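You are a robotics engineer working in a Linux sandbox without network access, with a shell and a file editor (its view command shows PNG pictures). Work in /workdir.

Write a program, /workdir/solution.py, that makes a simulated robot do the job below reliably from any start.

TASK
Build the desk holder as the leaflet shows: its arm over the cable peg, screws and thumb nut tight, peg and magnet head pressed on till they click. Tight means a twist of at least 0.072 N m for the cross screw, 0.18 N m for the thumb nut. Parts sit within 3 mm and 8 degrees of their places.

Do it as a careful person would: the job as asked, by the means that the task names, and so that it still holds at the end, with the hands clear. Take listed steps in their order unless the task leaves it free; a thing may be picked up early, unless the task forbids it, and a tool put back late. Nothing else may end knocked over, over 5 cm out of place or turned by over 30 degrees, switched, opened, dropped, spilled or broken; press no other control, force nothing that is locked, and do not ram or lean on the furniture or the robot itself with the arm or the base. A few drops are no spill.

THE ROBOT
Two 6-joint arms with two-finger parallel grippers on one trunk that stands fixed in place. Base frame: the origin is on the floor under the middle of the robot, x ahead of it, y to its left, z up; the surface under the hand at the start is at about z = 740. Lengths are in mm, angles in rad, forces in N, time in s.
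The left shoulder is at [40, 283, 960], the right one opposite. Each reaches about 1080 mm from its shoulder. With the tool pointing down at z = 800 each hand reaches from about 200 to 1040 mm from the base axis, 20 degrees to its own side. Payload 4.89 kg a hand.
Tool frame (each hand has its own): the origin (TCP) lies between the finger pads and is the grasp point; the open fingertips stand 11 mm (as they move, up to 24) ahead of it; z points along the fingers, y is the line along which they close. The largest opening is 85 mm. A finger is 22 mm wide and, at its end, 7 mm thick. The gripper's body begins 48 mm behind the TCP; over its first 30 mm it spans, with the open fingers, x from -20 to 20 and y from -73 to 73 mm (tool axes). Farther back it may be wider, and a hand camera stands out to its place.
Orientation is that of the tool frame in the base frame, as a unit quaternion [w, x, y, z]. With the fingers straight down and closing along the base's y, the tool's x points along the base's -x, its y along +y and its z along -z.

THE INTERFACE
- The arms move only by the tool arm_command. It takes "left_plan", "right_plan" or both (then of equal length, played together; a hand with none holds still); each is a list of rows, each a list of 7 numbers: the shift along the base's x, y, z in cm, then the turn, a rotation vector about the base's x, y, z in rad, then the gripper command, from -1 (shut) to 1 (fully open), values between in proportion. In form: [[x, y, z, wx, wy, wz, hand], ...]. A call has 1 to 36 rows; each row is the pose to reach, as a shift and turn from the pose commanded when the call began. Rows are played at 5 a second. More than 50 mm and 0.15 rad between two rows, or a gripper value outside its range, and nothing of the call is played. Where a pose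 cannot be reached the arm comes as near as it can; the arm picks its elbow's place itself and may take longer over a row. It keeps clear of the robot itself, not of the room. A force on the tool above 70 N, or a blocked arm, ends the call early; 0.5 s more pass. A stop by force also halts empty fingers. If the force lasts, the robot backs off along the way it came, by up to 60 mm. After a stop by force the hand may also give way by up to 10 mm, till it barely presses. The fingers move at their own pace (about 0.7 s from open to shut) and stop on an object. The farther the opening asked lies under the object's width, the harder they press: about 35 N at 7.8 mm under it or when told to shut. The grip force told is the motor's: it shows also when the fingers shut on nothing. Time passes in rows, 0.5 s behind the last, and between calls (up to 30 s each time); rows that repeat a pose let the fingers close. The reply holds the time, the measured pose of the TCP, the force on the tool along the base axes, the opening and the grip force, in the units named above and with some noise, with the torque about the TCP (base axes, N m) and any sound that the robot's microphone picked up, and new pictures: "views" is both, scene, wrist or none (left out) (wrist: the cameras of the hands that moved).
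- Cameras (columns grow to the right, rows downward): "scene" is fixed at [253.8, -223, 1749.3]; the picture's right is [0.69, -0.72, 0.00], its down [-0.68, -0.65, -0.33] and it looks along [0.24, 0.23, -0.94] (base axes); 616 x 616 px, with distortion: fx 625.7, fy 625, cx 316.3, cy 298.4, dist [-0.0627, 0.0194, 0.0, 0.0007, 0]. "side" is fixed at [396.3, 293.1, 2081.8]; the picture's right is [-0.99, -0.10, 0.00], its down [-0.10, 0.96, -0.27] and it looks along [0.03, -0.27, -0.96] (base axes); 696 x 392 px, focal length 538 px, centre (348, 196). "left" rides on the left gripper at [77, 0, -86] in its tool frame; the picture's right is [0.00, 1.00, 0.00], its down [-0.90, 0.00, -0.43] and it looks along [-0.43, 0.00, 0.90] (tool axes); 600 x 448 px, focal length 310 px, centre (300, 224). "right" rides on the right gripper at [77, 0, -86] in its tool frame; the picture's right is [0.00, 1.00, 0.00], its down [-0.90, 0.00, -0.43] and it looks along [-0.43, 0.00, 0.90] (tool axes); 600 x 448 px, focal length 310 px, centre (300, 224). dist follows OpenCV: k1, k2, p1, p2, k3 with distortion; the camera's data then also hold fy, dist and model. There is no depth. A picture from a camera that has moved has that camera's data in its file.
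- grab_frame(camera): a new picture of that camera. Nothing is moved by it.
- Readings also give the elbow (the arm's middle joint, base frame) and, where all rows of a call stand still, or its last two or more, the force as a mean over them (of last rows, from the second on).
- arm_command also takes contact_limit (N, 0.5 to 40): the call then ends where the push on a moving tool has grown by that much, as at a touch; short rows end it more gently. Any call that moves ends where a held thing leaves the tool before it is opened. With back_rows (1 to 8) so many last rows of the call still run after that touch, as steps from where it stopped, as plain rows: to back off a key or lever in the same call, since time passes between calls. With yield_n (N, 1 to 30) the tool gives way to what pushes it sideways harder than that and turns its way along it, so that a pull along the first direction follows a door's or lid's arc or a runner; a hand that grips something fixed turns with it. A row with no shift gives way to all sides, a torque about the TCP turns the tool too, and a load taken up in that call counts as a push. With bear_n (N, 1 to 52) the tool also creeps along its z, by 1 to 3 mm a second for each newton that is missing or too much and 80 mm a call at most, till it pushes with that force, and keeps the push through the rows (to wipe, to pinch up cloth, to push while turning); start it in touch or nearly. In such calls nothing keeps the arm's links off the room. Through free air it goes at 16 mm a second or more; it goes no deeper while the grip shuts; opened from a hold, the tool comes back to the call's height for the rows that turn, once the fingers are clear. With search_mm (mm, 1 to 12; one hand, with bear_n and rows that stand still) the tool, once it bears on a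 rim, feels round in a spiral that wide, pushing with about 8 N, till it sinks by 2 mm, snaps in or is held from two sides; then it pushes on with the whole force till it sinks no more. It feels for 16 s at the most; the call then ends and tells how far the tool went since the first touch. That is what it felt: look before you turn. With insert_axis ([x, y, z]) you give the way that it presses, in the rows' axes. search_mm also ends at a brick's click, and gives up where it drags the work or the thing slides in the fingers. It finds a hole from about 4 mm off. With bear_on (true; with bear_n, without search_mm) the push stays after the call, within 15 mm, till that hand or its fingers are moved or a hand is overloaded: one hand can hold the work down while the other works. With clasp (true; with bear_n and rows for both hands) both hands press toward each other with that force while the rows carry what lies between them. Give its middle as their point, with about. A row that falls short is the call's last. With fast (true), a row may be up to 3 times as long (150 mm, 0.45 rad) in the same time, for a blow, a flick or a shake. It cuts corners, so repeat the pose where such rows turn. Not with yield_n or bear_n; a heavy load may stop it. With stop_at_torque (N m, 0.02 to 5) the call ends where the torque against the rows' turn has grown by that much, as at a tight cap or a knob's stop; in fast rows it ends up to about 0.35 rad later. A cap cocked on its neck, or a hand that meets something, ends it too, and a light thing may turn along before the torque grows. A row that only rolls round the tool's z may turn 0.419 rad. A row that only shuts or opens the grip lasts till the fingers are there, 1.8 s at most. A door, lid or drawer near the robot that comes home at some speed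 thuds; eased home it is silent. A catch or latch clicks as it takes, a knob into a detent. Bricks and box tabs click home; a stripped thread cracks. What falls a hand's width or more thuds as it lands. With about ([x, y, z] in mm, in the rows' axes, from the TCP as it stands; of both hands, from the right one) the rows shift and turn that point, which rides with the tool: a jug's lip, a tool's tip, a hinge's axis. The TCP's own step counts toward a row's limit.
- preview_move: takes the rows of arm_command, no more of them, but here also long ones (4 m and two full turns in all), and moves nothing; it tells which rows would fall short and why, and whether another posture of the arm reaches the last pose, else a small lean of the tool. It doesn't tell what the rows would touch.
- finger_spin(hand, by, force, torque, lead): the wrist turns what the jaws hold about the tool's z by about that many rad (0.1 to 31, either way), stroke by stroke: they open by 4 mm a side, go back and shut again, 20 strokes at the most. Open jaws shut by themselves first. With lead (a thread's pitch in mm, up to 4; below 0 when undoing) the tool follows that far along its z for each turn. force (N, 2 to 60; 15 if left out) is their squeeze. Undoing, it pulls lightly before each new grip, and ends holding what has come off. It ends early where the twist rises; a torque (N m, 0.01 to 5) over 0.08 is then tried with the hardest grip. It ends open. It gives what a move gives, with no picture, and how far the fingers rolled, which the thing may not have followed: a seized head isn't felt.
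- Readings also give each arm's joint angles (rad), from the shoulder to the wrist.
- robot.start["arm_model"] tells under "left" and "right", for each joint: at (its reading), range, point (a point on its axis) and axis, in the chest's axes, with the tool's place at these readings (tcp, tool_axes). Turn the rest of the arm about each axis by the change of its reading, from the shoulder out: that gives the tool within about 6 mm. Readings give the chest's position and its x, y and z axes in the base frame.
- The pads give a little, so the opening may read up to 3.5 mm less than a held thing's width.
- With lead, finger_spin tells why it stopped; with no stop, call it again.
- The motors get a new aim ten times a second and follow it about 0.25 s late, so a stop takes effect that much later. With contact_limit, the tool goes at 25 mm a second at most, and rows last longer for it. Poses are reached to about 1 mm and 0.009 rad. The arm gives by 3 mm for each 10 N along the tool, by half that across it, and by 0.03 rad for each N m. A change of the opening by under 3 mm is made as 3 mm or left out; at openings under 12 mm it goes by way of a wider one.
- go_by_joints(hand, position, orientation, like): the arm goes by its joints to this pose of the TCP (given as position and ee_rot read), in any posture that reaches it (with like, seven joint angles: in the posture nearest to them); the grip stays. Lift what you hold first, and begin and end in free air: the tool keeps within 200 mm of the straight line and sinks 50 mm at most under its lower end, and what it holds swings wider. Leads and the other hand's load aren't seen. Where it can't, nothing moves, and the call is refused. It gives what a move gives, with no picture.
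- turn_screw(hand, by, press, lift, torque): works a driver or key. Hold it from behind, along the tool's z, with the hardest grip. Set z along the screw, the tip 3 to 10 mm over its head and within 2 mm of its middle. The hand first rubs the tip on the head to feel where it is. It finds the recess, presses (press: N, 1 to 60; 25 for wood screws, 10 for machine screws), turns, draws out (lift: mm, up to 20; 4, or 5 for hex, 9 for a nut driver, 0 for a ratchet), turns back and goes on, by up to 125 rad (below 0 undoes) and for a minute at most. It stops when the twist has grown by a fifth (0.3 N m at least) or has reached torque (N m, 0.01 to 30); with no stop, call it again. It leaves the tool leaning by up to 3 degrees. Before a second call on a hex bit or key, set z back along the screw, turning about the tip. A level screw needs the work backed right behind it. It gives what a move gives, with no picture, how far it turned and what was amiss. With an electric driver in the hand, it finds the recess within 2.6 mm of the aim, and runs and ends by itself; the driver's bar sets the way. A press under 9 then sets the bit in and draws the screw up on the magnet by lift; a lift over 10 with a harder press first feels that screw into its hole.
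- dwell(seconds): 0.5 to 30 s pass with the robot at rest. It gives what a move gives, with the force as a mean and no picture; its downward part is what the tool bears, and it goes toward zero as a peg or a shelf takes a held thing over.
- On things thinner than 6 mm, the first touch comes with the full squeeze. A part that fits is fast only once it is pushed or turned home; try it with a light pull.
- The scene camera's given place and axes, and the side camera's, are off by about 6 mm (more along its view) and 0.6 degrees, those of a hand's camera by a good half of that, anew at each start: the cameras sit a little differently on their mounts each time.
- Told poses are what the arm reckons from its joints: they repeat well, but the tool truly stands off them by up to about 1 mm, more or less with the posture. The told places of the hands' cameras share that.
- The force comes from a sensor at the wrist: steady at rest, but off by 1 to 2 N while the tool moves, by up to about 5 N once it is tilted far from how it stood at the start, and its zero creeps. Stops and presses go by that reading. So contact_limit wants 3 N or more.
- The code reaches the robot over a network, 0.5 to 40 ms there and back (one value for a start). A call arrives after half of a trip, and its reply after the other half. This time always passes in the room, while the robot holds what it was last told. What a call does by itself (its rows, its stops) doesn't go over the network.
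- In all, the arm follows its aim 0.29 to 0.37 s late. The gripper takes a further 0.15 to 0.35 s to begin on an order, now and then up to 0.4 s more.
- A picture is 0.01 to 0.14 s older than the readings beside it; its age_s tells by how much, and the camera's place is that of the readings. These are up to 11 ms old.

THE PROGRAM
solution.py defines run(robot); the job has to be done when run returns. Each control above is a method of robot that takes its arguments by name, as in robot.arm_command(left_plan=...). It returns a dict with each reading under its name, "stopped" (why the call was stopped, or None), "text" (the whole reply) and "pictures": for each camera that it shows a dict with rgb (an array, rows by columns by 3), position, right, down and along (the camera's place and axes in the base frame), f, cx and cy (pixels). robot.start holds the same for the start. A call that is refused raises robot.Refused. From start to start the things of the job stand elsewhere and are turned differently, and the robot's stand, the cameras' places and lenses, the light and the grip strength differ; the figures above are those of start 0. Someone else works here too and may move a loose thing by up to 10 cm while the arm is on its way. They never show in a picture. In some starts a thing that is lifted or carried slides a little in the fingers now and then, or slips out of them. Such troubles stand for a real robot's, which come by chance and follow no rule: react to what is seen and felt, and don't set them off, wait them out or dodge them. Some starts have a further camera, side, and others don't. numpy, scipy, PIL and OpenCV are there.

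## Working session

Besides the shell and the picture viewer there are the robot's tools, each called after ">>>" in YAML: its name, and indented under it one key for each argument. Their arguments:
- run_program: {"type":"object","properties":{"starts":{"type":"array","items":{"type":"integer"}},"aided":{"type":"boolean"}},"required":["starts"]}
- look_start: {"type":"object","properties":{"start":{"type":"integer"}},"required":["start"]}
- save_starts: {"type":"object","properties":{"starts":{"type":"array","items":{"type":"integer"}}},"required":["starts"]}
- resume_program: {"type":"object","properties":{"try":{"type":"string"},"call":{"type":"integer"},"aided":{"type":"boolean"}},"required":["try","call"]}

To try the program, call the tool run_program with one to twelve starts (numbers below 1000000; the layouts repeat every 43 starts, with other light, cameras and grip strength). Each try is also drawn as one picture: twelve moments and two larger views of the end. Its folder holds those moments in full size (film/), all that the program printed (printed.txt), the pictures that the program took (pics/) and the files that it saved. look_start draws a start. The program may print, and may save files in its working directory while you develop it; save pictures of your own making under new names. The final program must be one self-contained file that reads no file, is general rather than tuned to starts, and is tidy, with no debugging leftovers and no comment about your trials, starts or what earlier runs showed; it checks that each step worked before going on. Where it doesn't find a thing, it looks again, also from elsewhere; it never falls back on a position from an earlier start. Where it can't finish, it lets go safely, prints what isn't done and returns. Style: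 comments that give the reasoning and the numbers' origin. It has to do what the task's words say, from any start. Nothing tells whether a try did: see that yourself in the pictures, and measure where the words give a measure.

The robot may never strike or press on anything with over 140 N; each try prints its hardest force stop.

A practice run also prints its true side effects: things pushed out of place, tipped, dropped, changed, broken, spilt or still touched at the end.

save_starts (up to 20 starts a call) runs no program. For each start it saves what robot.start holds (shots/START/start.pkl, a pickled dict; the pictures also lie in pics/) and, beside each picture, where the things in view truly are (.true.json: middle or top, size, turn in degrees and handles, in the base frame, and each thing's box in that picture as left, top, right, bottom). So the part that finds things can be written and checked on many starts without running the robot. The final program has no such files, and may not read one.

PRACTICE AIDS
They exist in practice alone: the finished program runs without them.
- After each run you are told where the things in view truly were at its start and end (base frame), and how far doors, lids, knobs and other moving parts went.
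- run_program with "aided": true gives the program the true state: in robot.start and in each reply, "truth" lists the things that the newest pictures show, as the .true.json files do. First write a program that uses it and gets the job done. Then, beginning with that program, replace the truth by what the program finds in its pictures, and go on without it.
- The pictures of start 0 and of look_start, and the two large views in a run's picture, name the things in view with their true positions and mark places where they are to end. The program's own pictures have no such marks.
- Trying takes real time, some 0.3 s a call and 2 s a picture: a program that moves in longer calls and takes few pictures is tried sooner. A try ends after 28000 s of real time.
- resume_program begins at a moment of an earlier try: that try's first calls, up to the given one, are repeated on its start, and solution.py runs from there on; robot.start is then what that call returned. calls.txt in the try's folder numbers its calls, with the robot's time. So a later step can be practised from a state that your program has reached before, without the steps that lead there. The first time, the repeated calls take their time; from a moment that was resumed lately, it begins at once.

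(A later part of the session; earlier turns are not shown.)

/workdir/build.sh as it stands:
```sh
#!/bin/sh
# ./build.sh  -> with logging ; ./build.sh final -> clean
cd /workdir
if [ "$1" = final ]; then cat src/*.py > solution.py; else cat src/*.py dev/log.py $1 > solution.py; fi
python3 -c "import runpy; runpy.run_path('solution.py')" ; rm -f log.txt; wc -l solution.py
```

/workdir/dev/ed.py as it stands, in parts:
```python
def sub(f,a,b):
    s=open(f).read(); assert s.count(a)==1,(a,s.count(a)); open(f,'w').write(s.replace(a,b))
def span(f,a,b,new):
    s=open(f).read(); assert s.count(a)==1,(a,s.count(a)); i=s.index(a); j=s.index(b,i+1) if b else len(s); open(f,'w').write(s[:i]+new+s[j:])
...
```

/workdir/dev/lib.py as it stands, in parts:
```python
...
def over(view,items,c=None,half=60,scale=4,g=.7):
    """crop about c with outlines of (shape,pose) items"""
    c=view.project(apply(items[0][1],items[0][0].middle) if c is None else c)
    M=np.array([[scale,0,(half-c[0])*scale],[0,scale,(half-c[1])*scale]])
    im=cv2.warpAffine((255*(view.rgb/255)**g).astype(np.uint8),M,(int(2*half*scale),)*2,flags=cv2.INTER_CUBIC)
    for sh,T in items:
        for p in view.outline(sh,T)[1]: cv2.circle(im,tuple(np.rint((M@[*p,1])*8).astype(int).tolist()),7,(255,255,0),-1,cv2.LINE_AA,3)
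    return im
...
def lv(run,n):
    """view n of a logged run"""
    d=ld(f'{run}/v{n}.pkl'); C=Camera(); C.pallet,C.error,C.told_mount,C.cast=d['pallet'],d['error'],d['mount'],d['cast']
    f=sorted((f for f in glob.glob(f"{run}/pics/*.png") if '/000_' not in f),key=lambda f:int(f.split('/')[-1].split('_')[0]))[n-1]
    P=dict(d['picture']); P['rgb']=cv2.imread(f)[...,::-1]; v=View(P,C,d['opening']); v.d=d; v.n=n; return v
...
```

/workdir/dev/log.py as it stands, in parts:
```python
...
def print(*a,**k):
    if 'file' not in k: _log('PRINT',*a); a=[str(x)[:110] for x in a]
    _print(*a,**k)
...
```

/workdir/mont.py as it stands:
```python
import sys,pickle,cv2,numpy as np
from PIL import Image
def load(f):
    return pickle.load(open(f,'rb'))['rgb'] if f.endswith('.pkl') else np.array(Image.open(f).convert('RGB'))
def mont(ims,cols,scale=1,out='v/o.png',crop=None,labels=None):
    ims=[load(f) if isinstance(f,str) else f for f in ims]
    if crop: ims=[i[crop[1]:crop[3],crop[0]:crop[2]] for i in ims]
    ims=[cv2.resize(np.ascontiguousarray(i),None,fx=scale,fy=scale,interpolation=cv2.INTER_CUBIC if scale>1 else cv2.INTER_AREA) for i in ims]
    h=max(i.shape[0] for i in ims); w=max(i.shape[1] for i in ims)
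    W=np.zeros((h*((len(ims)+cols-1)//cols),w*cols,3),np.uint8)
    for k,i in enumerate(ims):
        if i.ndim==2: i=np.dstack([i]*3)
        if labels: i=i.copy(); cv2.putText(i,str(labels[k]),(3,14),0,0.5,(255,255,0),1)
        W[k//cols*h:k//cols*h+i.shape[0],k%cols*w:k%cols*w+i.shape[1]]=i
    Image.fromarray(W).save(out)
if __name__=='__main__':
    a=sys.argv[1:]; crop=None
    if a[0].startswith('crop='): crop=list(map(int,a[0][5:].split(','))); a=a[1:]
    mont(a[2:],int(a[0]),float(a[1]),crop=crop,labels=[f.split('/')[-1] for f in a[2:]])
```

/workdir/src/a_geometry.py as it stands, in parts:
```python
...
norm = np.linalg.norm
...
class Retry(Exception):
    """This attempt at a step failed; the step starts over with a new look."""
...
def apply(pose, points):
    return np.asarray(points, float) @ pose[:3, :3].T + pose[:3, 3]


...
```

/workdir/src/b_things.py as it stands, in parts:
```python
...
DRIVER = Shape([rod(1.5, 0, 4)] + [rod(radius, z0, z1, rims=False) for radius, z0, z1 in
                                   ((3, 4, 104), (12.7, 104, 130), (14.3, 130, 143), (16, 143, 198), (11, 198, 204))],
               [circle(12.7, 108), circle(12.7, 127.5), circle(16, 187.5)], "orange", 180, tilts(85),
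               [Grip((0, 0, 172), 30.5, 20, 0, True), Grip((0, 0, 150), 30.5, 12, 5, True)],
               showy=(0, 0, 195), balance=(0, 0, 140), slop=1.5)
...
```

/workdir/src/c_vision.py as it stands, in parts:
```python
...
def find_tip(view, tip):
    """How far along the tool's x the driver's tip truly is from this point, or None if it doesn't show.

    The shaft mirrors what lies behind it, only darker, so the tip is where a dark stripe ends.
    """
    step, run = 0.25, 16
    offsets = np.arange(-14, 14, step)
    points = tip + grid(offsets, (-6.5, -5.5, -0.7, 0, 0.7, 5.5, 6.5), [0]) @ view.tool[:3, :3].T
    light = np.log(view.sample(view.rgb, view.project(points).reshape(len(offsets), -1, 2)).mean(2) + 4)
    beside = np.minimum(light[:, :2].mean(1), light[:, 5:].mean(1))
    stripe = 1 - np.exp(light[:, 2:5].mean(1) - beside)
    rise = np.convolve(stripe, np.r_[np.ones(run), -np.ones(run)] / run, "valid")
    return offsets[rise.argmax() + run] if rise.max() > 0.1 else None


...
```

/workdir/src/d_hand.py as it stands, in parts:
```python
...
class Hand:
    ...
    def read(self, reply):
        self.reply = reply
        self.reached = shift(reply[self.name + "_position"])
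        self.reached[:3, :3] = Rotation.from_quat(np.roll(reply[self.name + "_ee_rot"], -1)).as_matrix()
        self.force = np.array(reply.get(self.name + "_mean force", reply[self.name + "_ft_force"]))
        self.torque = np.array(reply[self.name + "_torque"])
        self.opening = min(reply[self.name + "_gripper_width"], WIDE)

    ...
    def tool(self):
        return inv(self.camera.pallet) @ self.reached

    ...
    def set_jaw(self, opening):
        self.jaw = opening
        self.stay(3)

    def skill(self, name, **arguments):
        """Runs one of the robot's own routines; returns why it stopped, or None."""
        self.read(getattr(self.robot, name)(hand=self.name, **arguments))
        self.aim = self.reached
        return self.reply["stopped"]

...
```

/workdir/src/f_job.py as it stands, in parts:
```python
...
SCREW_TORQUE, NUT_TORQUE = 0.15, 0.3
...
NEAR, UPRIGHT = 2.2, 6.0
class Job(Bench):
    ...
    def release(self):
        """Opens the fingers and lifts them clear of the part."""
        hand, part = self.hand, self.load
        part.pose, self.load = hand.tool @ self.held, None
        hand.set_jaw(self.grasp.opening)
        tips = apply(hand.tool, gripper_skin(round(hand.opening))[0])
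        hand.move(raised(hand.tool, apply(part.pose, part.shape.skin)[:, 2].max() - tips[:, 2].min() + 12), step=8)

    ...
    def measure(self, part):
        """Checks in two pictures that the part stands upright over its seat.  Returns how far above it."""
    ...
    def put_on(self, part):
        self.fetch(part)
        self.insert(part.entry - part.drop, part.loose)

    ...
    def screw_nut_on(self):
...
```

```bash
cd /workdir && cat src/f_job.py
```

```text
# ---------------------------------------------------------------- the job

# The task asks for 0.072 and 0.18 N m.  These are well above that and above the sensor's noise of 0.015 N m.
SCREW_TORQUE, NUT_TORQUE = 0.15, 0.3
SCREW_TRAVEL = 4.0      # from sitting on its thread to tight
# A part counts as placed within this; the task allows 3 mm and 8 degrees, the rest is for the error of measuring.
NEAR, UPRIGHT = 2.2, 6.0


class Job(Bench):
    """The leaflet's steps."""

    def __init__(self, robot):
        base = Part("base", BASE, None, BASE_IN_NEST, entry=0, lean=0, pose=BASE_IN_NEST)
        self.peg = Part("cable peg", PEG, base, shift(-28, 0, 2), entry=7, lean=60, loose=7)
        self.column = column = Part("column", COLUMN, base, shift(25, 0, 9), entry=3, lean=20)
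        self.screws = [Part("screw", SCREW, column, shift(0, y, -1), entry=6, lean=60, drop=2.5,
                            home=shift(-20, tube, 12), socket=10) for y, tube in ((29, 120), (-29, 170))]
        self.driver = Part("screwdriver", DRIVER, self.screws[0], shift(0, 0, 14), entry=0, lean=0,
                           home=shift(19.5, 255, 0), socket=70)
        self.cover = Part("foot cover", COVER, column, turn(Z, 90), entry=126, lean=35)
        self.arm = Part("arm", ARM, column, shift(0, 0, 105), entry=21, lean=25, home=shift(100.5, -130, 8))
        self.washer = Part("washer", WASHER, column, shift(0, 0, 115), entry=11, lean=25, drop=1.5,
                           home=shift(-40, -130, 8))
        self.nut = Part("thumb nut", NUT, column, shift(0, 0, 119), entry=7, lean=0, loose=6)
        self.head = Part("magnet head", HEAD, self.arm, shift(-53, 0, 17), entry=9, lean=20, loose=6)
        super().__init__(robot, base, [self.peg, column, *self.screws, self.driver, self.cover, self.arm, self.washer,
                                       self.nut, self.head])
        self.grasp = None       # the plan by which the load is held

    def steps(self):
        return [("finding the parts", self.get_ready),
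                ("pressing in the cable peg", lambda: self.press_on(self.peg)),
                ("setting the column in its pocket", lambda: self.set_on(self.column)),
                ("setting the first screw in", lambda: self.set_on(self.screws[0])),
                ("setting the second screw in", lambda: self.set_on(self.screws[1])),
                ("tightening the screws", self.tighten_screws),
                ("sliding the foot cover on", lambda: self.set_on(self.cover)),
                ("setting the arm on", lambda: self.set_on(self.arm)),
                ("setting the washer on", lambda: self.set_on(self.washer)),
                ("screwing the thumb nut tight", self.screw_nut_on),
                ("pressing on the magnet head", lambda: self.press_on(self.head))]

    def attempt(self, name, step):
        for _ in range(7):
            try:
                self.let_go()
                return step()
            except (Retry, self.hand.robot.Refused) as reason:
                print(f"Starting over with {name}: {reason}")
        raise GiveUp("it failed each time")

    # ------------------------------------------------------------ taking and leaving parts

    def fetch(self, part):
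        """Takes the part in a grip that suits its seat, setting it down in between if need be."""
        for _ in range(4):
            found = self.locate(part)
            self.pick(part, self.plan(part), found.share)
            if self.grasp.final:
                return
            self.set_down()
        raise Retry(f"the {part.name} would not stand upright")

    def pick(self, part, plan, share):
        """Checks from just above that the part is still there, then grips and lifts it."""
        hand, shape = plan.hand, part.shape
        tool = plan.pose @ plan.hold
        hover = apply(plan.pose, shape.skin)[:, 2].max() - apply(tool, gripper_skin(round(plan.opening))[0])[:, 2].min()
        hand.jaw = plan.opening
        self.travel(raised(tool, max(hover, 6) + 14))
        play = 0.15 if part.socket and part.is_home else 1.5
        found = fit(shape, plan.pose, [self.look()], self.solids(part), (play, play, 0, 0, 0, 0.02 * bool(shape.symmetry)))
        if found.share < 0.5 * share:
            raise Retry(f"the {part.name} is no longer where it was")
        part.pose, tool = found.pose, found.pose @ plan.hold
        if stop := hand.move(raised(tool, 10), contact_limit=6) or hand.home_in(tool, 10 * Z, contact_limit=6):
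            raise Retry(stop)
        hand.set_jaw(0)
        if not -3.5 < hand.opening - plan.grip.width < 2.5 + 2 * shape.slop:
            hand.set_jaw(plan.opening)
            raise Retry(f"the fingers missed the {part.name}")
        # The pads centre the part between them; along them it keeps whatever the hand was off by.
        self.held = shift((inv(hand.tool) @ tool)[:3, 3] * (1, 0, 1)) @ inv(plan.hold)
        self.load, self.grasp, part.fitted = part, plan, False
        self.draw_out()

    def draw_out(self):
        """Lifts the held part gently off the bench, or clear of the socket or seat that it is in."""
        hand, part = self.hand, self.load
        pose = hand.tool @ self.held
        rise = 20
        for place, depth in ((part.home, part.socket), (part.place, part.entry)):
            if place is not None and norm((pose - place)[:2, 3]) < 10:
                rise = max(rise, place[2, 3] + depth + 12 - pose[2, 3])
        if stop := hand.move(raised(hand.tool, rise), step=4, contact_limit=8):
            raise Retry(stop)

    def check_hold(self, view):
        """Measures how the part sits in the fingers; it may have slid or swivelled on the way."""
        shape = self.load.shape
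        guess = view.tool @ self.held
        pads = view.tool @ shift(apply(self.held, self.grasp.grip.point))
        points, pixels, _, _ = view.outline(shape, guess)
        twist = 0.02 * bool(shape.symmetry)
        play = 0.05 if shape in (SCREW, DRIVER) else 0.3        # their outlines tell less than the grip itself did
        found = steady = fit(shape, guess, [view], (), (play, 0.15, 0.05, 0.003, play / 60, twist), 3, pads)
        for x, z, swivel in itertools.product((0, -5, 5), (0, -5, 5, 10), (0, -7, 7, -15, 15)):
            moved = pads @ shift(x, 0, z) @ turn(Y, swivel) @ inv(pads) @ guess
            other = fit(shape, moved, [view], (), (2, 0.15, 2, 0.003, 0.05, twist), 6, pads)
            if other.share > steady.share + 0.1 and other.merit > found.merit:
                # A change that hardly shows in the picture is just a better match with its blur.
                drift = view.project(apply(other.pose @ inv(guess), points)) - pixels
                if norm(drift, axis=1).mean() > 2.5:
                    found = other
        self.held = inv(view.tool) @ found.pose
        return found

    def check_load(self):
        if self.hand.opening < self.grasp.grip.width - 5:
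            raise Retry(f"the {self.load.name} slipped")

    def hover(self, pose):
        """Brings the held part to this pose near its goal and looks at both.  Returns the view."""
        for _ in range(3):
            self.travel(pose @ inv(self.held))
            self.check_load()
            before, view = self.held, self.look()
            self.check_hold(view)
            if norm((self.held - before)[:3, 3]) < 2.5:
                break
            tips, rest = self.room(self.hand, self.grasp.goal @ inv(self.held), self.grasp.opening, self.solids())
            if rest < -1 or tips < -1 and self.grasp.final:
                raise Retry(f"the {self.load.name} has shifted too far in the fingers")
        return view

    def bring_over(self, height):
        """Brings the held part exactly this far over its goal, which follows the part that it goes on."""
        grasp, host = self.grasp, self.load.host
        view = self.hover(raised(grasp.goal, height + 12))
        if grasp.final:
            on_host = inv(host.pose) @ grasp.goal
            self.track(host, [view])
            grasp.goal = host.pose @ on_host
        self.hand.home_in(raised(grasp.goal, height) @ inv(self.held), 12 * Z, contact_limit=4)

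    def height(self):
        """How far the held part is above its goal."""
        return (self.hand.tool @ self.held - self.grasp.goal)[2, 3]

    def lower(self, past):
        """Lowers the held part till it touches, at most this far past its goal.  Returns its height."""
        hand, depth = self.hand, self.height() + past
        if hand.move(raised(inv(hand.camera.pallet) @ hand.aim, -depth), step=1.2 if depth < 30 else 2.5, contact_limit=4):
            self.check_load()
            hand.press(4, rows=5)
        return self.height()

    def insert(self, entry, loose=0.0):
        """Lowers the held part in or onto its goal, feeling around wherever it lands on a rim."""
        past = 0 if self.grasp.final and self.load.drop else 1.5
        for tries in range(4):
            self.bring_over(entry + 2)
            before, height, felt = np.inf, self.lower(past), None
            while loose + 1.7 < height < before - 1:
                felt = self.hand.press(9, rows=3, search_mm=4)
                self.check_load()
                before, height = height, self.lower(past)
            # A part that is caught from all sides but seems high may have slid down unseen; a look will tell.
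            if height <= loose + (6 if tries and "two sides" in str(felt) else 1.7):
                return
        raise Retry(f"the {self.load.name} would not go in")

    def release(self):
        """Opens the fingers and lifts them clear of the part."""
        hand, part = self.hand, self.load
        part.pose, self.load = hand.tool @ self.held, None
        hand.set_jaw(self.grasp.opening)
        tips = apply(hand.tool, gripper_skin(round(hand.opening))[0])
        hand.move(raised(hand.tool, apply(part.pose, part.shape.skin)[:, 2].max() - tips[:, 2].min() + 12), step=8)

    def set_down(self):
        """Leaves the held part at its goal: in its socket, or on the mat."""
        if self.load.socket and self.grasp.goal[2, 2] > 0.99:
            self.insert(self.load.socket)
        else:
            self.bring_over(6)
            self.lower(past=8)
        self.release()

    def let_go(self):
        """After a failure: sets down what is still held, as it is turned, or notes that it is lost."""
        hand, part = self.hand, self.load
        if part is None:
            return
        hand.stay(4)
        pose = hand.tool @ self.held
        on_mat = raised(pose, -apply(pose, part.shape.skin)[:, 2].min())
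        if hand.opening < 2:
            part.leads = [place for place in (part.pose, part.place) if norm((pose - place)[:2, 3]) < 10] or [on_mat]
            part.pose = self.load = None
            return
        on_mat = shift(-apply(pose, part.shape.middle) * (1, 1, 0)) @ on_mat
        places = [shift(place) for place in self.free_places(part)]
        if part.socket and degrees_between(pose[:3, 2], Z) < 30:
            places, on_mat = [part.home], swing(pose[:3, 2], Z) @ shift(-pose[:3, 3]) @ pose
        solids = self.solids()

        def cost(goal):
            tool = goal @ inv(self.held)
            return self.effort(hand, tool) - 5 * min(self.room(hand, tool, self.grasp.opening, solids)[1], 8)

        self.grasp.goal = min((place @ turn(Z, spin) @ on_mat for place in places for spin in range(0, 360, 30)), key=cost)
        self.grasp.final = False
        self.draw_out()
        self.set_down()

    # ------------------------------------------------------------ fitting parts

    def track(self, host, views):
        """Measures where the base is in its nest and where the host is on it, as the arm reckons them here."""
        load = self.load.shape.at(views[0].tool @ self.held) if self.load else []
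        found = fit(BASE, self.base.pose, views, self.things() + load, (0.7, 0.7, 0, 0, 0, 0.01))
        if found.share > 0.3:
            motion = found.pose @ inv(self.base.pose)
            for part in [self.base] + [part for part in self.parts if part.fitted]:
                part.pose = motion @ part.pose
        if host.shape in (COLUMN, ARM):
            play = (0.2, 0.2, 0, 0, 0, 0.03 if host.shape is ARM else 0.003)
            found = fit(host.shape, host.pose, views, self.things(host) + load, play, frame=host.pose)
            if found.share > 0.3:
                host.pose = found.pose

    def measure(self, part):
        """Checks in two pictures that the part stands upright over its seat.  Returns how far above it."""
        shape = part.shape
        views = self.views_of(apply(part.pose, shape.middle))
        self.track(part.host, views)
        seat, solids = part.place, self.solids(part)
        found = max((fit(shape, raised(seat, up), views, solids, (2, 2, 3, 0.03, 0.03, 0.05)) for up in (-3, 0, 3, 6)),
                    key=lambda found: found.merit)
        off = apply(inv(seat) @ found.pose, shape.middle) - shape.middle
        part.fitted = found.share > 0.3 and norm(off[:2]) < NEAR and degrees_between(found.pose[:3, 2], Z) < UPRIGHT
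        if not part.fitted:
            raise Retry(f"the {part.name} is not on its seat")
        part.pose = fit(shape, raised(seat, off[2] * (abs(off[2]) > NEAR)), views, solids, (0.5, 0.5, 0, 0, 0, 0.03),
                        frame=seat).pose
        return off[2]

    def put_on(self, part):
        self.fetch(part)
        self.insert(part.entry - part.drop, part.loose)

    def set_on(self, part):
        self.put_on(part)
        self.release()
        if self.measure(part) > NEAR:
            raise Retry(f"the {part.name} sits too high")

    def press_on(self, part):
        """Sets the part on and presses it till it clicks: in the grip, or else with the shut fingertips."""
        if not part.fitted and not part.tight:
            self.put_on(part)
            # A leaning hand only starts it in its seat: under more force it would swivel in the pads.
            straight = degrees_between(self.hand.tool[:3, 2], -Z) < 15
            part.tight = self.click(22 if straight else 10, search_mm=4) or straight and self.click(36)
            self.release()
        if self.measure(part) > NEAR or not part.tight:
            top = apply(part.pose, (0, 0, part.shape.size[2] + finger_reach(0)))
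            over = self.go_to_one_of([(0, shift(top + 20 * Z) @ spin @ DOWN) for spin in part.shape.spins], 0, 12)
            self.hand.move(raised(over, -24), step=3, contact_limit=4)
            part.tight = self.click(25) or self.click(52) or part.tight
            self.hand.move(over)
            if self.measure(part) > NEAR:
                raise Retry(f"the {part.name} did not go home")

    def click(self, force, **options):
        """Presses with this force; tells whether something clicked."""
        self.hand.press(force, rows=8, **options)
        clicked = "snap" in str(self.hand.reply.get("heard"))
        self.hand.press(force, rows=4)
        return clicked or "snap" in str(self.hand.reply.get("heard"))

    def tighten_screws(self):
        driver = self.driver
        for screw in self.screws:
            if not screw.tight:
                self.tighten(screw)
        if self.load is None and not driver.is_home:
            self.fetch(driver)
        if self.load:
            self.grasp.goal, self.grasp.final = driver.home, False
            self.set_down()
        self.locate(driver)
        if not driver.is_home:
            raise Retry("the screwdriver is not in its holder")
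        for screw in self.screws:
            screw.tight = self.measure(screw) < NEAR - SCREW_TRAVEL
        if not all(screw.tight for screw in self.screws):
            raise Retry("a screw is not down on the flange")

    def tighten(self, screw):
        self.driver.host = screw
        if self.load is None:
            self.fetch(self.driver)
        hand, stop = self.hand, True
        for _ in range(10):
            if stop:
                self.aim_driver()
            else:
                hand.move(raised(hand.tool, 3))
            unloaded = hand.feel()
            stop = hand.skill("turn_screw", by=60, press=10, lift=4, torque=SCREW_TORQUE)
            self.check_load()
            screw.tight = "twist" in str(stop)
            if stop:
                self.free_bit(unloaded)
            if screw.tight:
                return
        raise Retry("the screw would not get tight")

    def aim_driver(self):
        """Finds the driver's tip against a plain part of the base, then brings it 5 mm over the screw."""
        goal = self.grasp.goal
        goal[:3, 3] = self.driver.place[:3, 3]
        slant = apply(goal @ inv(self.held), self.hand.camera.told_mount[:3, 3]) - goal[:3, 3]
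        backdrop = apply(self.base.pose, (-5, 20 * np.sign(goal[1, 3]), 9))
        view = self.hover(shift(backdrop + slant * 32 / slant[2] - goal[:3, 3]) @ goal)
        tip, pads = self.held[:3, 3], apply(self.held, self.grasp.grip.point)
        offset = find_tip(view, apply(view.tool, tip)) or 0
        self.held = shift(pads) @ swing(unit(tip - pads), unit(tip + offset * X - pads)) @ shift(-pads) @ self.held
        if abs(self.held[0, 3]) > 4.5:
            raise Retry("the screwdriver has swivelled in the fingers")
        self.bring_over(5)

    def free_bit(self, unloaded):
        """Draws the bit out by feel.  Under the last twist it is wedged and would lift the base from its nest."""
        hand, lifted = self.hand, 0
        for _ in range(30):
            push, twist = hand.feel() - unloaded
            tip = (hand.tool @ self.held)[:3, 3]
            rise = -2 if push < -1.5 else 0 if abs(twist) > 0.035 else 2
            back = np.clip(-twist / 3, -0.04, 0.04)
            hand.move(turned_about(tip, (0, 0, rise, 0, 0, back)) @ inv(hand.camera.pallet) @ hand.aim)
            lifted += rise
            if lifted >= 10:
                return self.draw_out()
        raise GiveUp("the screwdriver is stuck in the screw")

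    def screw_nut_on(self):
        nut = self.nut
        self.put_on(nut)
        for _ in range(6):
            if "twist" in str(self.hand.skill("finger_spin", by=20, force=15, torque=NUT_TORQUE, lead=1)):
                break
        self.release()
        self.measure(nut)


def run(robot):
    job = Job(robot)
    steps = job.steps()
    try:
        while steps:
            job.attempt(*steps[0])
            steps.pop(0)
        print("The desk holder is built.")
    except GiveUp as reason:
        print(f"Stopped at {steps[0][0]}: {reason}.  Not done: {', '.join(name for name, _ in steps)}.")
    try:
        job.attempt("taking the hand away", job.park)
    except GiveUp:
        print("The hand could not be taken away.")
```

```bash
cd /workdir && cat dev/log.py && cat dev/lib.py && cat dev/ed.py && ls runs | tail -20 && ls dev
```

```text
# ======== dev logging ========
import pickle as _pk, time as _time, traceback as _tb
_LOG=open('log.txt','w'); _S={'t':0,'truth':{},'n':0}
np.set_printoptions(suppress=True,precision=2,linewidth=200)
def _log(*a): print('%5.0f'%_S['t'],*a,file=_LOG,flush=True)
def _show(T,sh=None):
    if T is None: return 'None'
    p=T[:3,3] if sh is None else apply(T,sh.middle)
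    return '(%.1f %.1f %.1f t%.1f y%.1f)'%(*p,degrees_between(T[:3,2],Z),np.degrees(np.arctan2(T[1,0],T[0,0])))
def _att(T):
    a=np.degrees(attitude(T)); return '[%.0f %.0f %.0f lean %.0f %.0f spin %.0f]'%(*T[:3,3],*a)
def _f(x):
    if isinstance(x,Fit): return 'fit%s s%.2f m%d'%(_show(x.pose),x.share,x.merit)
    if isinstance(x,Plan): return 'plan %s pick%s put%s open%d grip%s/%s final=%d'%(x.hand.name,_att(x.pose@x.hold),_att(x.goal@x.hold),x.opening,x.grip.point,x.grip.past,x.final)
    if isinstance(x,Part): return x.name
    if isinstance(x,View): return 'v%d'%x.n
    if isinstance(x,np.ndarray) and x.shape==(4,4): return _show(x)
    if isinstance(x,(list,tuple)): return '['+' '.join(map(_f,x))+']'
    if isinstance(x,float): return '%.2f'%x
    return '' if callable(x) else str(x)
def _wrap(cls,name,args=True,extra=None):
    f=getattr(cls,name)
    def g(self,*a,**k):
        try: r=f(self,*a,**k)
        except (Retry,GiveUp) as e: _log('!!',name,type(e).__name__,str(e)[:200],'v%d'%_S['n'],_f(_FL[-4:]) if name=='measure' else ''); raise
        _log(name,_f(a if args is True else a[:args]),'->',_f(r),extra(self) if extra else ''); return r
    setattr(cls,name,g)
class _Spy:
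    def __init__(s,r): s.r=r; s.start=r.start; s.Refused=r.Refused; s.k=0
    def __getattr__(s,n):
        def f(**k):
            r=getattr(s.r,n)(**k); s.k+=1; _S['k']=s.k; _S['t']=r.get('t',_S['t']); _S['last']=r.get('truth')
            ex=[l[:330] for l in r['text'].split('\n') if not l.startswith(('left_','right_','chest','t:','every row')) and 'joints allow' not in l]
            if n=='preview_move' and ex: _log('   preview',ex[0][:130])
            elif n not in('grab_frame','preview_move','dwell') and (ex or 'bear_n' in k or n!='arm_command'):
                h=k.get('hand') or ('left' if 'left_plan' in k else 'right')
                _log('   #%d'%s.k,n[:9],{a:b for a,b in k.items() if 'plan' not in a and n=='arm_command'},'p',r[h+'_position'],'F',r[h+'_ft_force'],'T',r[h+'_torque'][2],'w',r[h+'_gripper_width'],['touch' if 'changed by as much' in e else e.split('; the commanded')[0].replace('the right tool went since the first touch','went') for e in ex])
            return r
        return f
_take=Camera.take
def _take2(self,picture,tool,opening):
    v=_take(self,picture,tool,opening); _S['n']+=1; v.n=_S['n']
    _pk.dump(dict(picture={**picture,'rgb':None},call=_S['k'],hand=_S['job'].hand.name,opening=opening,pallet=self.pallet,error=self.error,mount=self.told_mount,cast=self.cast,truth=_S['last'],poses=[p.pose for p in _S['job'].parts],base=_S['job'].base.pose,held=_S['job'].held,leaflet=(_S['job'].leaflet.pose,_S['job'].leaflet.half)),open('v%d.pkl'%v.n,'wb'))
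    return v
Camera.take=_take2
_init=Job.__init__
def _init2(self,r): _S['job']=self; _init(self,r)
Job.__init__=_init2
_hi=Hand.home_in
def _hi2(self,target,*a,**k):
    r=_hi(self,target,*a,**k); _log('   home_in err',(self.tool-target)[:3,3],rotation_vector(self.tool@inv(target))*1e3); return r
Hand.home_in=_hi2
_ch=Job.check_hold
def _ch2(self,view,*a,**k):
    b=self.held; r=_ch(self,view,*a,**k); _log('check_hold',_f(view),'d',(self.held-b)[:3,3],np.degrees(rotation_vector(self.held@inv(b))),_f(r)); return r
Job.check_hold=_ch2
_at=Job.attempt
def _at2(self,name,*a):
    _log('=====',name,'#%d'%_S.get('k',0),'cpu %.0f'%_time.process_time()); return _at(self,name,*a)
Job.attempt=_at2
_wrap(Bench,'calibrate',extra=lambda s:(s.hand.name,len(s.hand.camera.sightings),s.hand.camera.pallet[:3,3],s.hand.camera.unknowns[:3]))
_wrap(Bench,'survey',extra=lambda s:_show(s.leaflet.pose))
for _n,_a in (('candidates',2),('inspect',True),('plan',1)): _wrap(Bench,_n,_a,lambda s:'v%d'%_S['n'])
_wrap(Job,'pick',1,lambda s:'v%d %s w%.1f'%(_S['n'],_show(s.load.pose),s.hand.opening))
for _n,_a in (('lower',0),('set_down',0)): _wrap(Job,_n,_a)
_fit=fit; _FL=[]
def fit(*a,**k):
    r=_fit(*a,**k); _FL.append(r); del _FL[:-6]; return r
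_wrap(Job,'track',True,lambda s:_f(_FL[-2:] if _FL[-1].pose[2,3]>1 else _FL[-1:]))
_wrap(Job,'measure',True,lambda s:_f(max(_FL[-5:-1],key=lambda f:f.merit)))
_ft=find_tip
def find_tip(v,t):
    r=_ft(v,t); _log('find_tip',_f(v),r,'held',_S['job'].held[:3,3]); return r
_wrap(Hand,'feel',0,lambda s:s.tool[:3,3])
_sk=Hand.skill
def _sk2(self,name,**k):
    r=_sk(self,name,**k); j=_S['job']
    if name=='turn_screw': _log('   screw in tool',apply(inv(self.tool),j.driver.place[:3,3]),_att(self.tool))
    return r
Hand.skill=_sk2
_print=print
def print(*a,**k):
    if 'file' not in k: _log('PRINT',*a); a=[str(x)[:110] for x in a]
    _print(*a,**k)
_run=run
def run(robot):
    try: _run(_Spy(robot))
    except Exception: _log(_tb.format_exc()); print(_tb.format_exc()[-700:])
    _log('end cpu %.0f'%_time.process_time())
import sys,glob,pickle,time; sys.path[:0]=['/workdir','/workdir/dev']
exec(''.join(open(f).read() for f in sorted(glob.glob('/workdir/src/*.py'))))
from mont import mont
np.set_printoptions(suppress=True,precision=2,linewidth=200)
def ld(f): return pickle.load(open(f,'rb'))
def tool_of(P):
    T=shift(P['tp']); T[:3,:3]=P['tR']; return T
def take(C,f):
    P=ld(f); v=C.take(P,tool_of(P),P['width']); v.P=P; return v
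def over(view,items,c=None,half=60,scale=4,g=.7):
    """crop about c with outlines of (shape,pose) items"""
    c=view.project(apply(items[0][1],items[0][0].middle) if c is None else c)
    M=np.array([[scale,0,(half-c[0])*scale],[0,scale,(half-c[1])*scale]])
    im=cv2.warpAffine((255*(view.rgb/255)**g).astype(np.uint8),M,(int(2*half*scale),)*2,flags=cv2.INTER_CUBIC)
    for sh,T in items:
        for p in view.outline(sh,T)[1]: cv2.circle(im,tuple(np.rint((M@[*p,1])*8).astype(int).tolist()),7,(255,255,0),-1,cv2.LINE_AA,3)
    return im
def show(T,sh=None):
    p=T[:3,3] if sh is None else apply(T,sh.middle)
    return '(%.1f %.1f %.1f t%.0f y%.0f)'%(*p,degrees_between(T[:3,2],Z),np.degrees(np.arctan2(T[1,0],T[0,0])))
def cams11():
    O=np.array([485,70,752.]); CC={}
    for h in('right','left'):
        C=CC[h]=Camera(); C.pallet=C.first_guess=shift(O)
        for f in sorted(glob.glob(f'runs/004_start11/cal_{h}_*.pkl')): C.learn(take(C,f))
    def get(f):
        P=ld(f); e=P['tR'].T@(P['position']-P['tp']); return take(CC['left' if e[1]>.4 else 'right'],f)
    return get
def lv(run,n):
    """view n of a logged run"""
    d=ld(f'{run}/v{n}.pkl'); C=Camera(); C.pallet,C.error,C.told_mount,C.cast=d['pallet'],d['error'],d['mount'],d['cast']
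    f=sorted((f for f in glob.glob(f"{run}/pics/*.png") if '/000_' not in f),key=lambda f:int(f.split('/')[-1].split('_')[0]))[n-1]
    P=dict(d['picture']); P['rgb']=cv2.imread(f)[...,::-1]; v=View(P,C,d['opening']); v.d=d; v.n=n; return v
SH=[PEG,COLUMN,SCREW,SCREW,DRIVER,COVER,ARM,WASHER,NUT,HEAD]
def world(v,without=()):
    L=copy.copy(LEAFLET); L.pose,L.half=v.d['leaflet']
    return FLOORS+FIXTURES+ROOM+[L]+[s for i,(sh,T) in enumerate(zip(SH,v.d['poses'])) if T is not None and i not in without for s in sh.at(T)]
class Stub:
    class Refused(Exception): pass
    def __init__(s): s.start=ld(sorted(glob.glob('/workdir/shots/*/start.pkl'))[0])
    def preview_move(s,**k): return {'text':'ok'}
def job_at(run,n):
    v=lv(run,n); j=Job(Stub())
    for h in j.hands: h.camera=v.camera; h.camera.sightings=[1]
    j.park=lambda:None
    for p,T in zip(j.parts,v.d['poses']): p.pose=T
    j.base.pose=v.d['base']; L=copy.copy(LEAFLET); L.pose,L.half=v.d['leaflet']; j.leaflet=L
    j.hand=[h for h in j.hands if h.name==v.d['hand']][0]
    j.hand.reached=j.hand.aim=v.camera.pallet@v.tool
    return j,v
def att(T):
    a=np.degrees(attitude(T)); return '[%.0f %.0f %.0f lean %.0f %.0f spin %.0f]'%(*T[:3,3],*a)
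def tryplan(j,p):
    t=time.time()
    try: x=j.plan(p); print(p.name,'%.1f'%(time.time()-t),x.hand.name,att(x.pose@x.hold),att(x.goal@x.hold),x.opening,x.grip.point,x.grip.past,x.final,show(x.goal)); return x
    except Retry: print(p.name,'FAIL %.1f'%(time.time()-t))
def last(r): return len(glob.glob(r+'/v*.pkl'))
def tr(v,names): return [(t['name'].split()[-1],*map(int,t['centre']),int(t['yaw']),t['tilt']) for t in v.d['truth'] if any(t['name'].endswith(n) for n in names)]
def sub(f,a,b):
    s=open(f).read(); assert s.count(a)==1,(a,s.count(a)); open(f,'w').write(s.replace(a,b))
def span(f,a,b,new):
    s=open(f).read(); assert s.count(a)==1,(a,s.count(a)); i=s.index(a); j=s.index(b,i+1) if b else len(s); open(f,'w').write(s[:i]+new+s[j:])
G,T,V,H,B,J=['/workdir/src/'+n+'.py' for n in ('a_geometry','b_things','c_vision','d_hand','e_bench','f_job')]
012_start9
013_start10
013_start18
013_start22
013_start25
013_start35
013_start4
013_start7
013_start9
014_start4
015_start10
015_start11
015_start22
015_start3
015_start4
015_start7
016_start10
016_start11
016_start22
016_start7
base.py
cal.py
cal11.npy
e1.py
e2.py
e3.py
e3h.py
e4.py
e5.py
ed.py
geo.py
lib.py
log.py
```

```bash
cd /workdir && cat > /tmp/t.py <<'E'
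exec(open('/workdir/dev/ed.py').read())
sub(V,'''    rise = np.convolve(stripe, np.r_[np.ones(run), -np.ones(run)] / run, "valid")
    return offsets[rise.argmax() + run] if rise.max() > 0.1 else None''','''    fall = np.correlate(stripe, np.r_[np.ones(run), -np.ones(run)] / run)
    return offsets[fall.argmax() + run] if fall.max() > 0.1 else None''')
exec(open('dev/lib.py').read())
ims=[]
for r,ns in (('runs/016_start22',range(50,59)),('runs/016_start10',range(41,49))):
    for n in ns:
        v=lv(r,n); held=v.d['held']
        if held is None: continue
        tip=apply(v.tool,held[:3,3]); o=find_tip(v,tip)
        print(r,n,held[:3,3],o)
        im=over(v,[(DRIVER,v.tool@held)],tip,20,6)
        if len(ims)<16: ims.append(im)
mont(ims,6)
E
python3 /tmp/t.py; grep -h "screw in tool" runs/016_start22/log.txt runs/016_start10/log.txt | head -30
```

```text
runs/016_start22 50 [ -0.38   0.   176.18] 0.0
runs/016_start22 51 [ -0.79   0.22 176.17] 0.75
runs/016_start22 52 [ -0.86   0.31 176.16] 3.0
runs/016_start22 53 [ -0.71   0.4  176.14] 1.75
runs/016_start22 54 [ -0.57   0.34 176.12] 3.25
runs/016_start22 55 [ -0.15   0.63 176.1 ] 4.5
runs/016_start22 56 [  0.6    0.62 176.06] 6.5
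runs/016_start22 57 [  6.1    0.48 174.5 ] 1.25
runs/016_start22 58 [  6.03   0.41 174.5 ] 0.5
runs/016_start10 41 [  0.1   0.  175.7] -0.75
runs/016_start10 42 [ -0.56   0.19 175.72] 0.75
runs/016_start10 43 [ -0.79   0.3  175.71] 1.75
runs/016_start10 44 [ -0.61   0.5  175.69] 3.75
runs/016_start10 45 [ -0.54   0.51 175.68] 1.25
runs/016_start10 46 [ -0.44   0.58 175.67] 1.5
runs/016_start10 47 [ -0.29   0.34 175.67] 2.75
runs/016_start10 48 [ -0.04   0.1  175.66] 8.0
```

View /workdir/v/o.png

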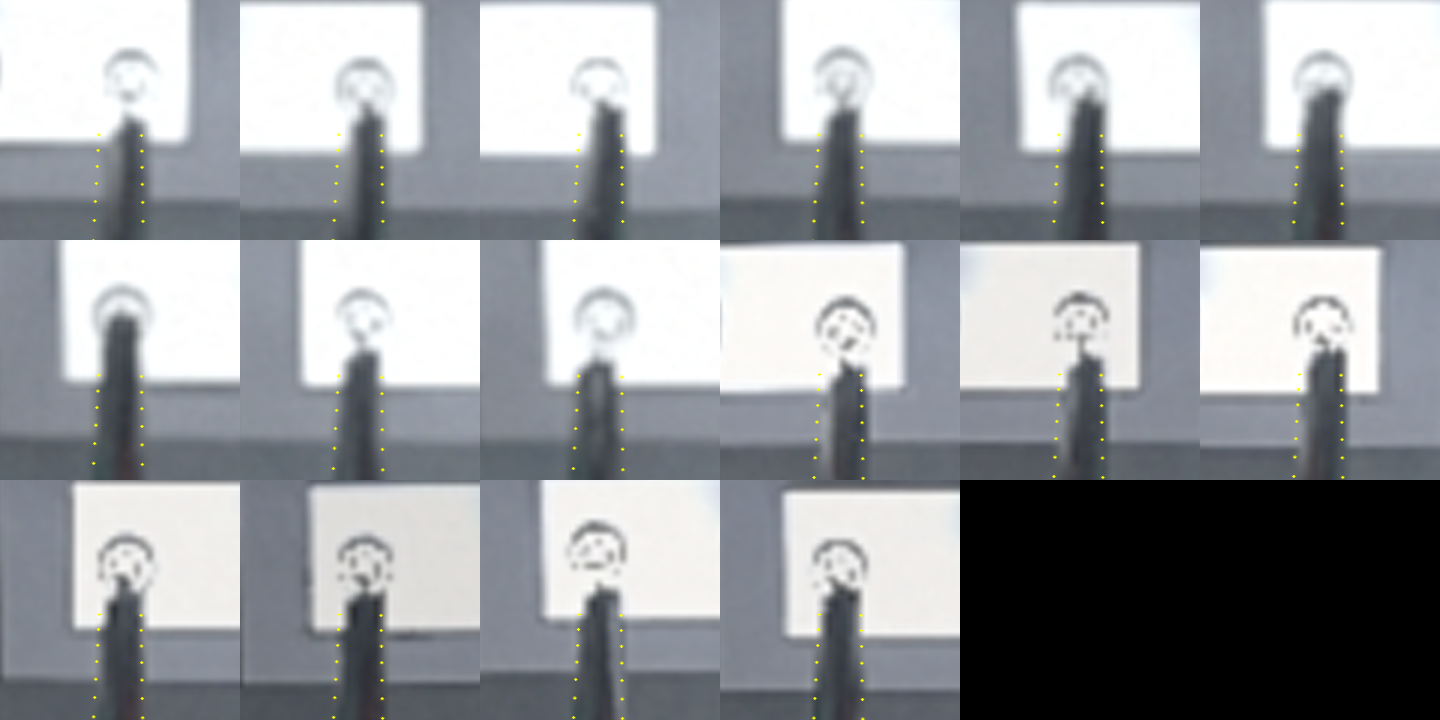

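```bash
cd /workdir && cat > /tmp/t.py <<'E'
exec(open('/workdir/dev/ed.py').read())
span(J,'''    def screw_nut_on(self):''','''

def run(robot):''','''    def screw_nut_on(self):
        self.put_on(self.nut)
        stop = self.spin(1)
        self.release()
        if self.measure(self.nut) > NEAR or "torque asked for" not in str(stop):
            raise Retry("the thumb nut is not tight on the washer")

    def spin(self, sense):
        """Spins the held nut on (1) or off (-1) its thread, an M6 of 1 mm pitch.  Returns why that ended."""
        for _ in range(5):
            if stop := self.hand.skill("finger_spin", by=20 * sense, force=15, lead=sense,
                                       torque=NUT_TORQUE if sense > 0 else 2 * NUT_TORQUE):
                return stop
        return None
''')
sub(J,'''        rise = 20
        for place''','''        if part is self.nut and norm((pose - part.place)[:3, 3]) < part.entry + 2:
            self.spin(-1)
            hand.set_jaw(0)
        rise = 20
        for place''')
E
python3 /tmp/t.py; ./build.sh; grep -h "finger_spin" -A3 runs/011_start*/printed.txt | head -20
```

```text
1736 solution.py
```

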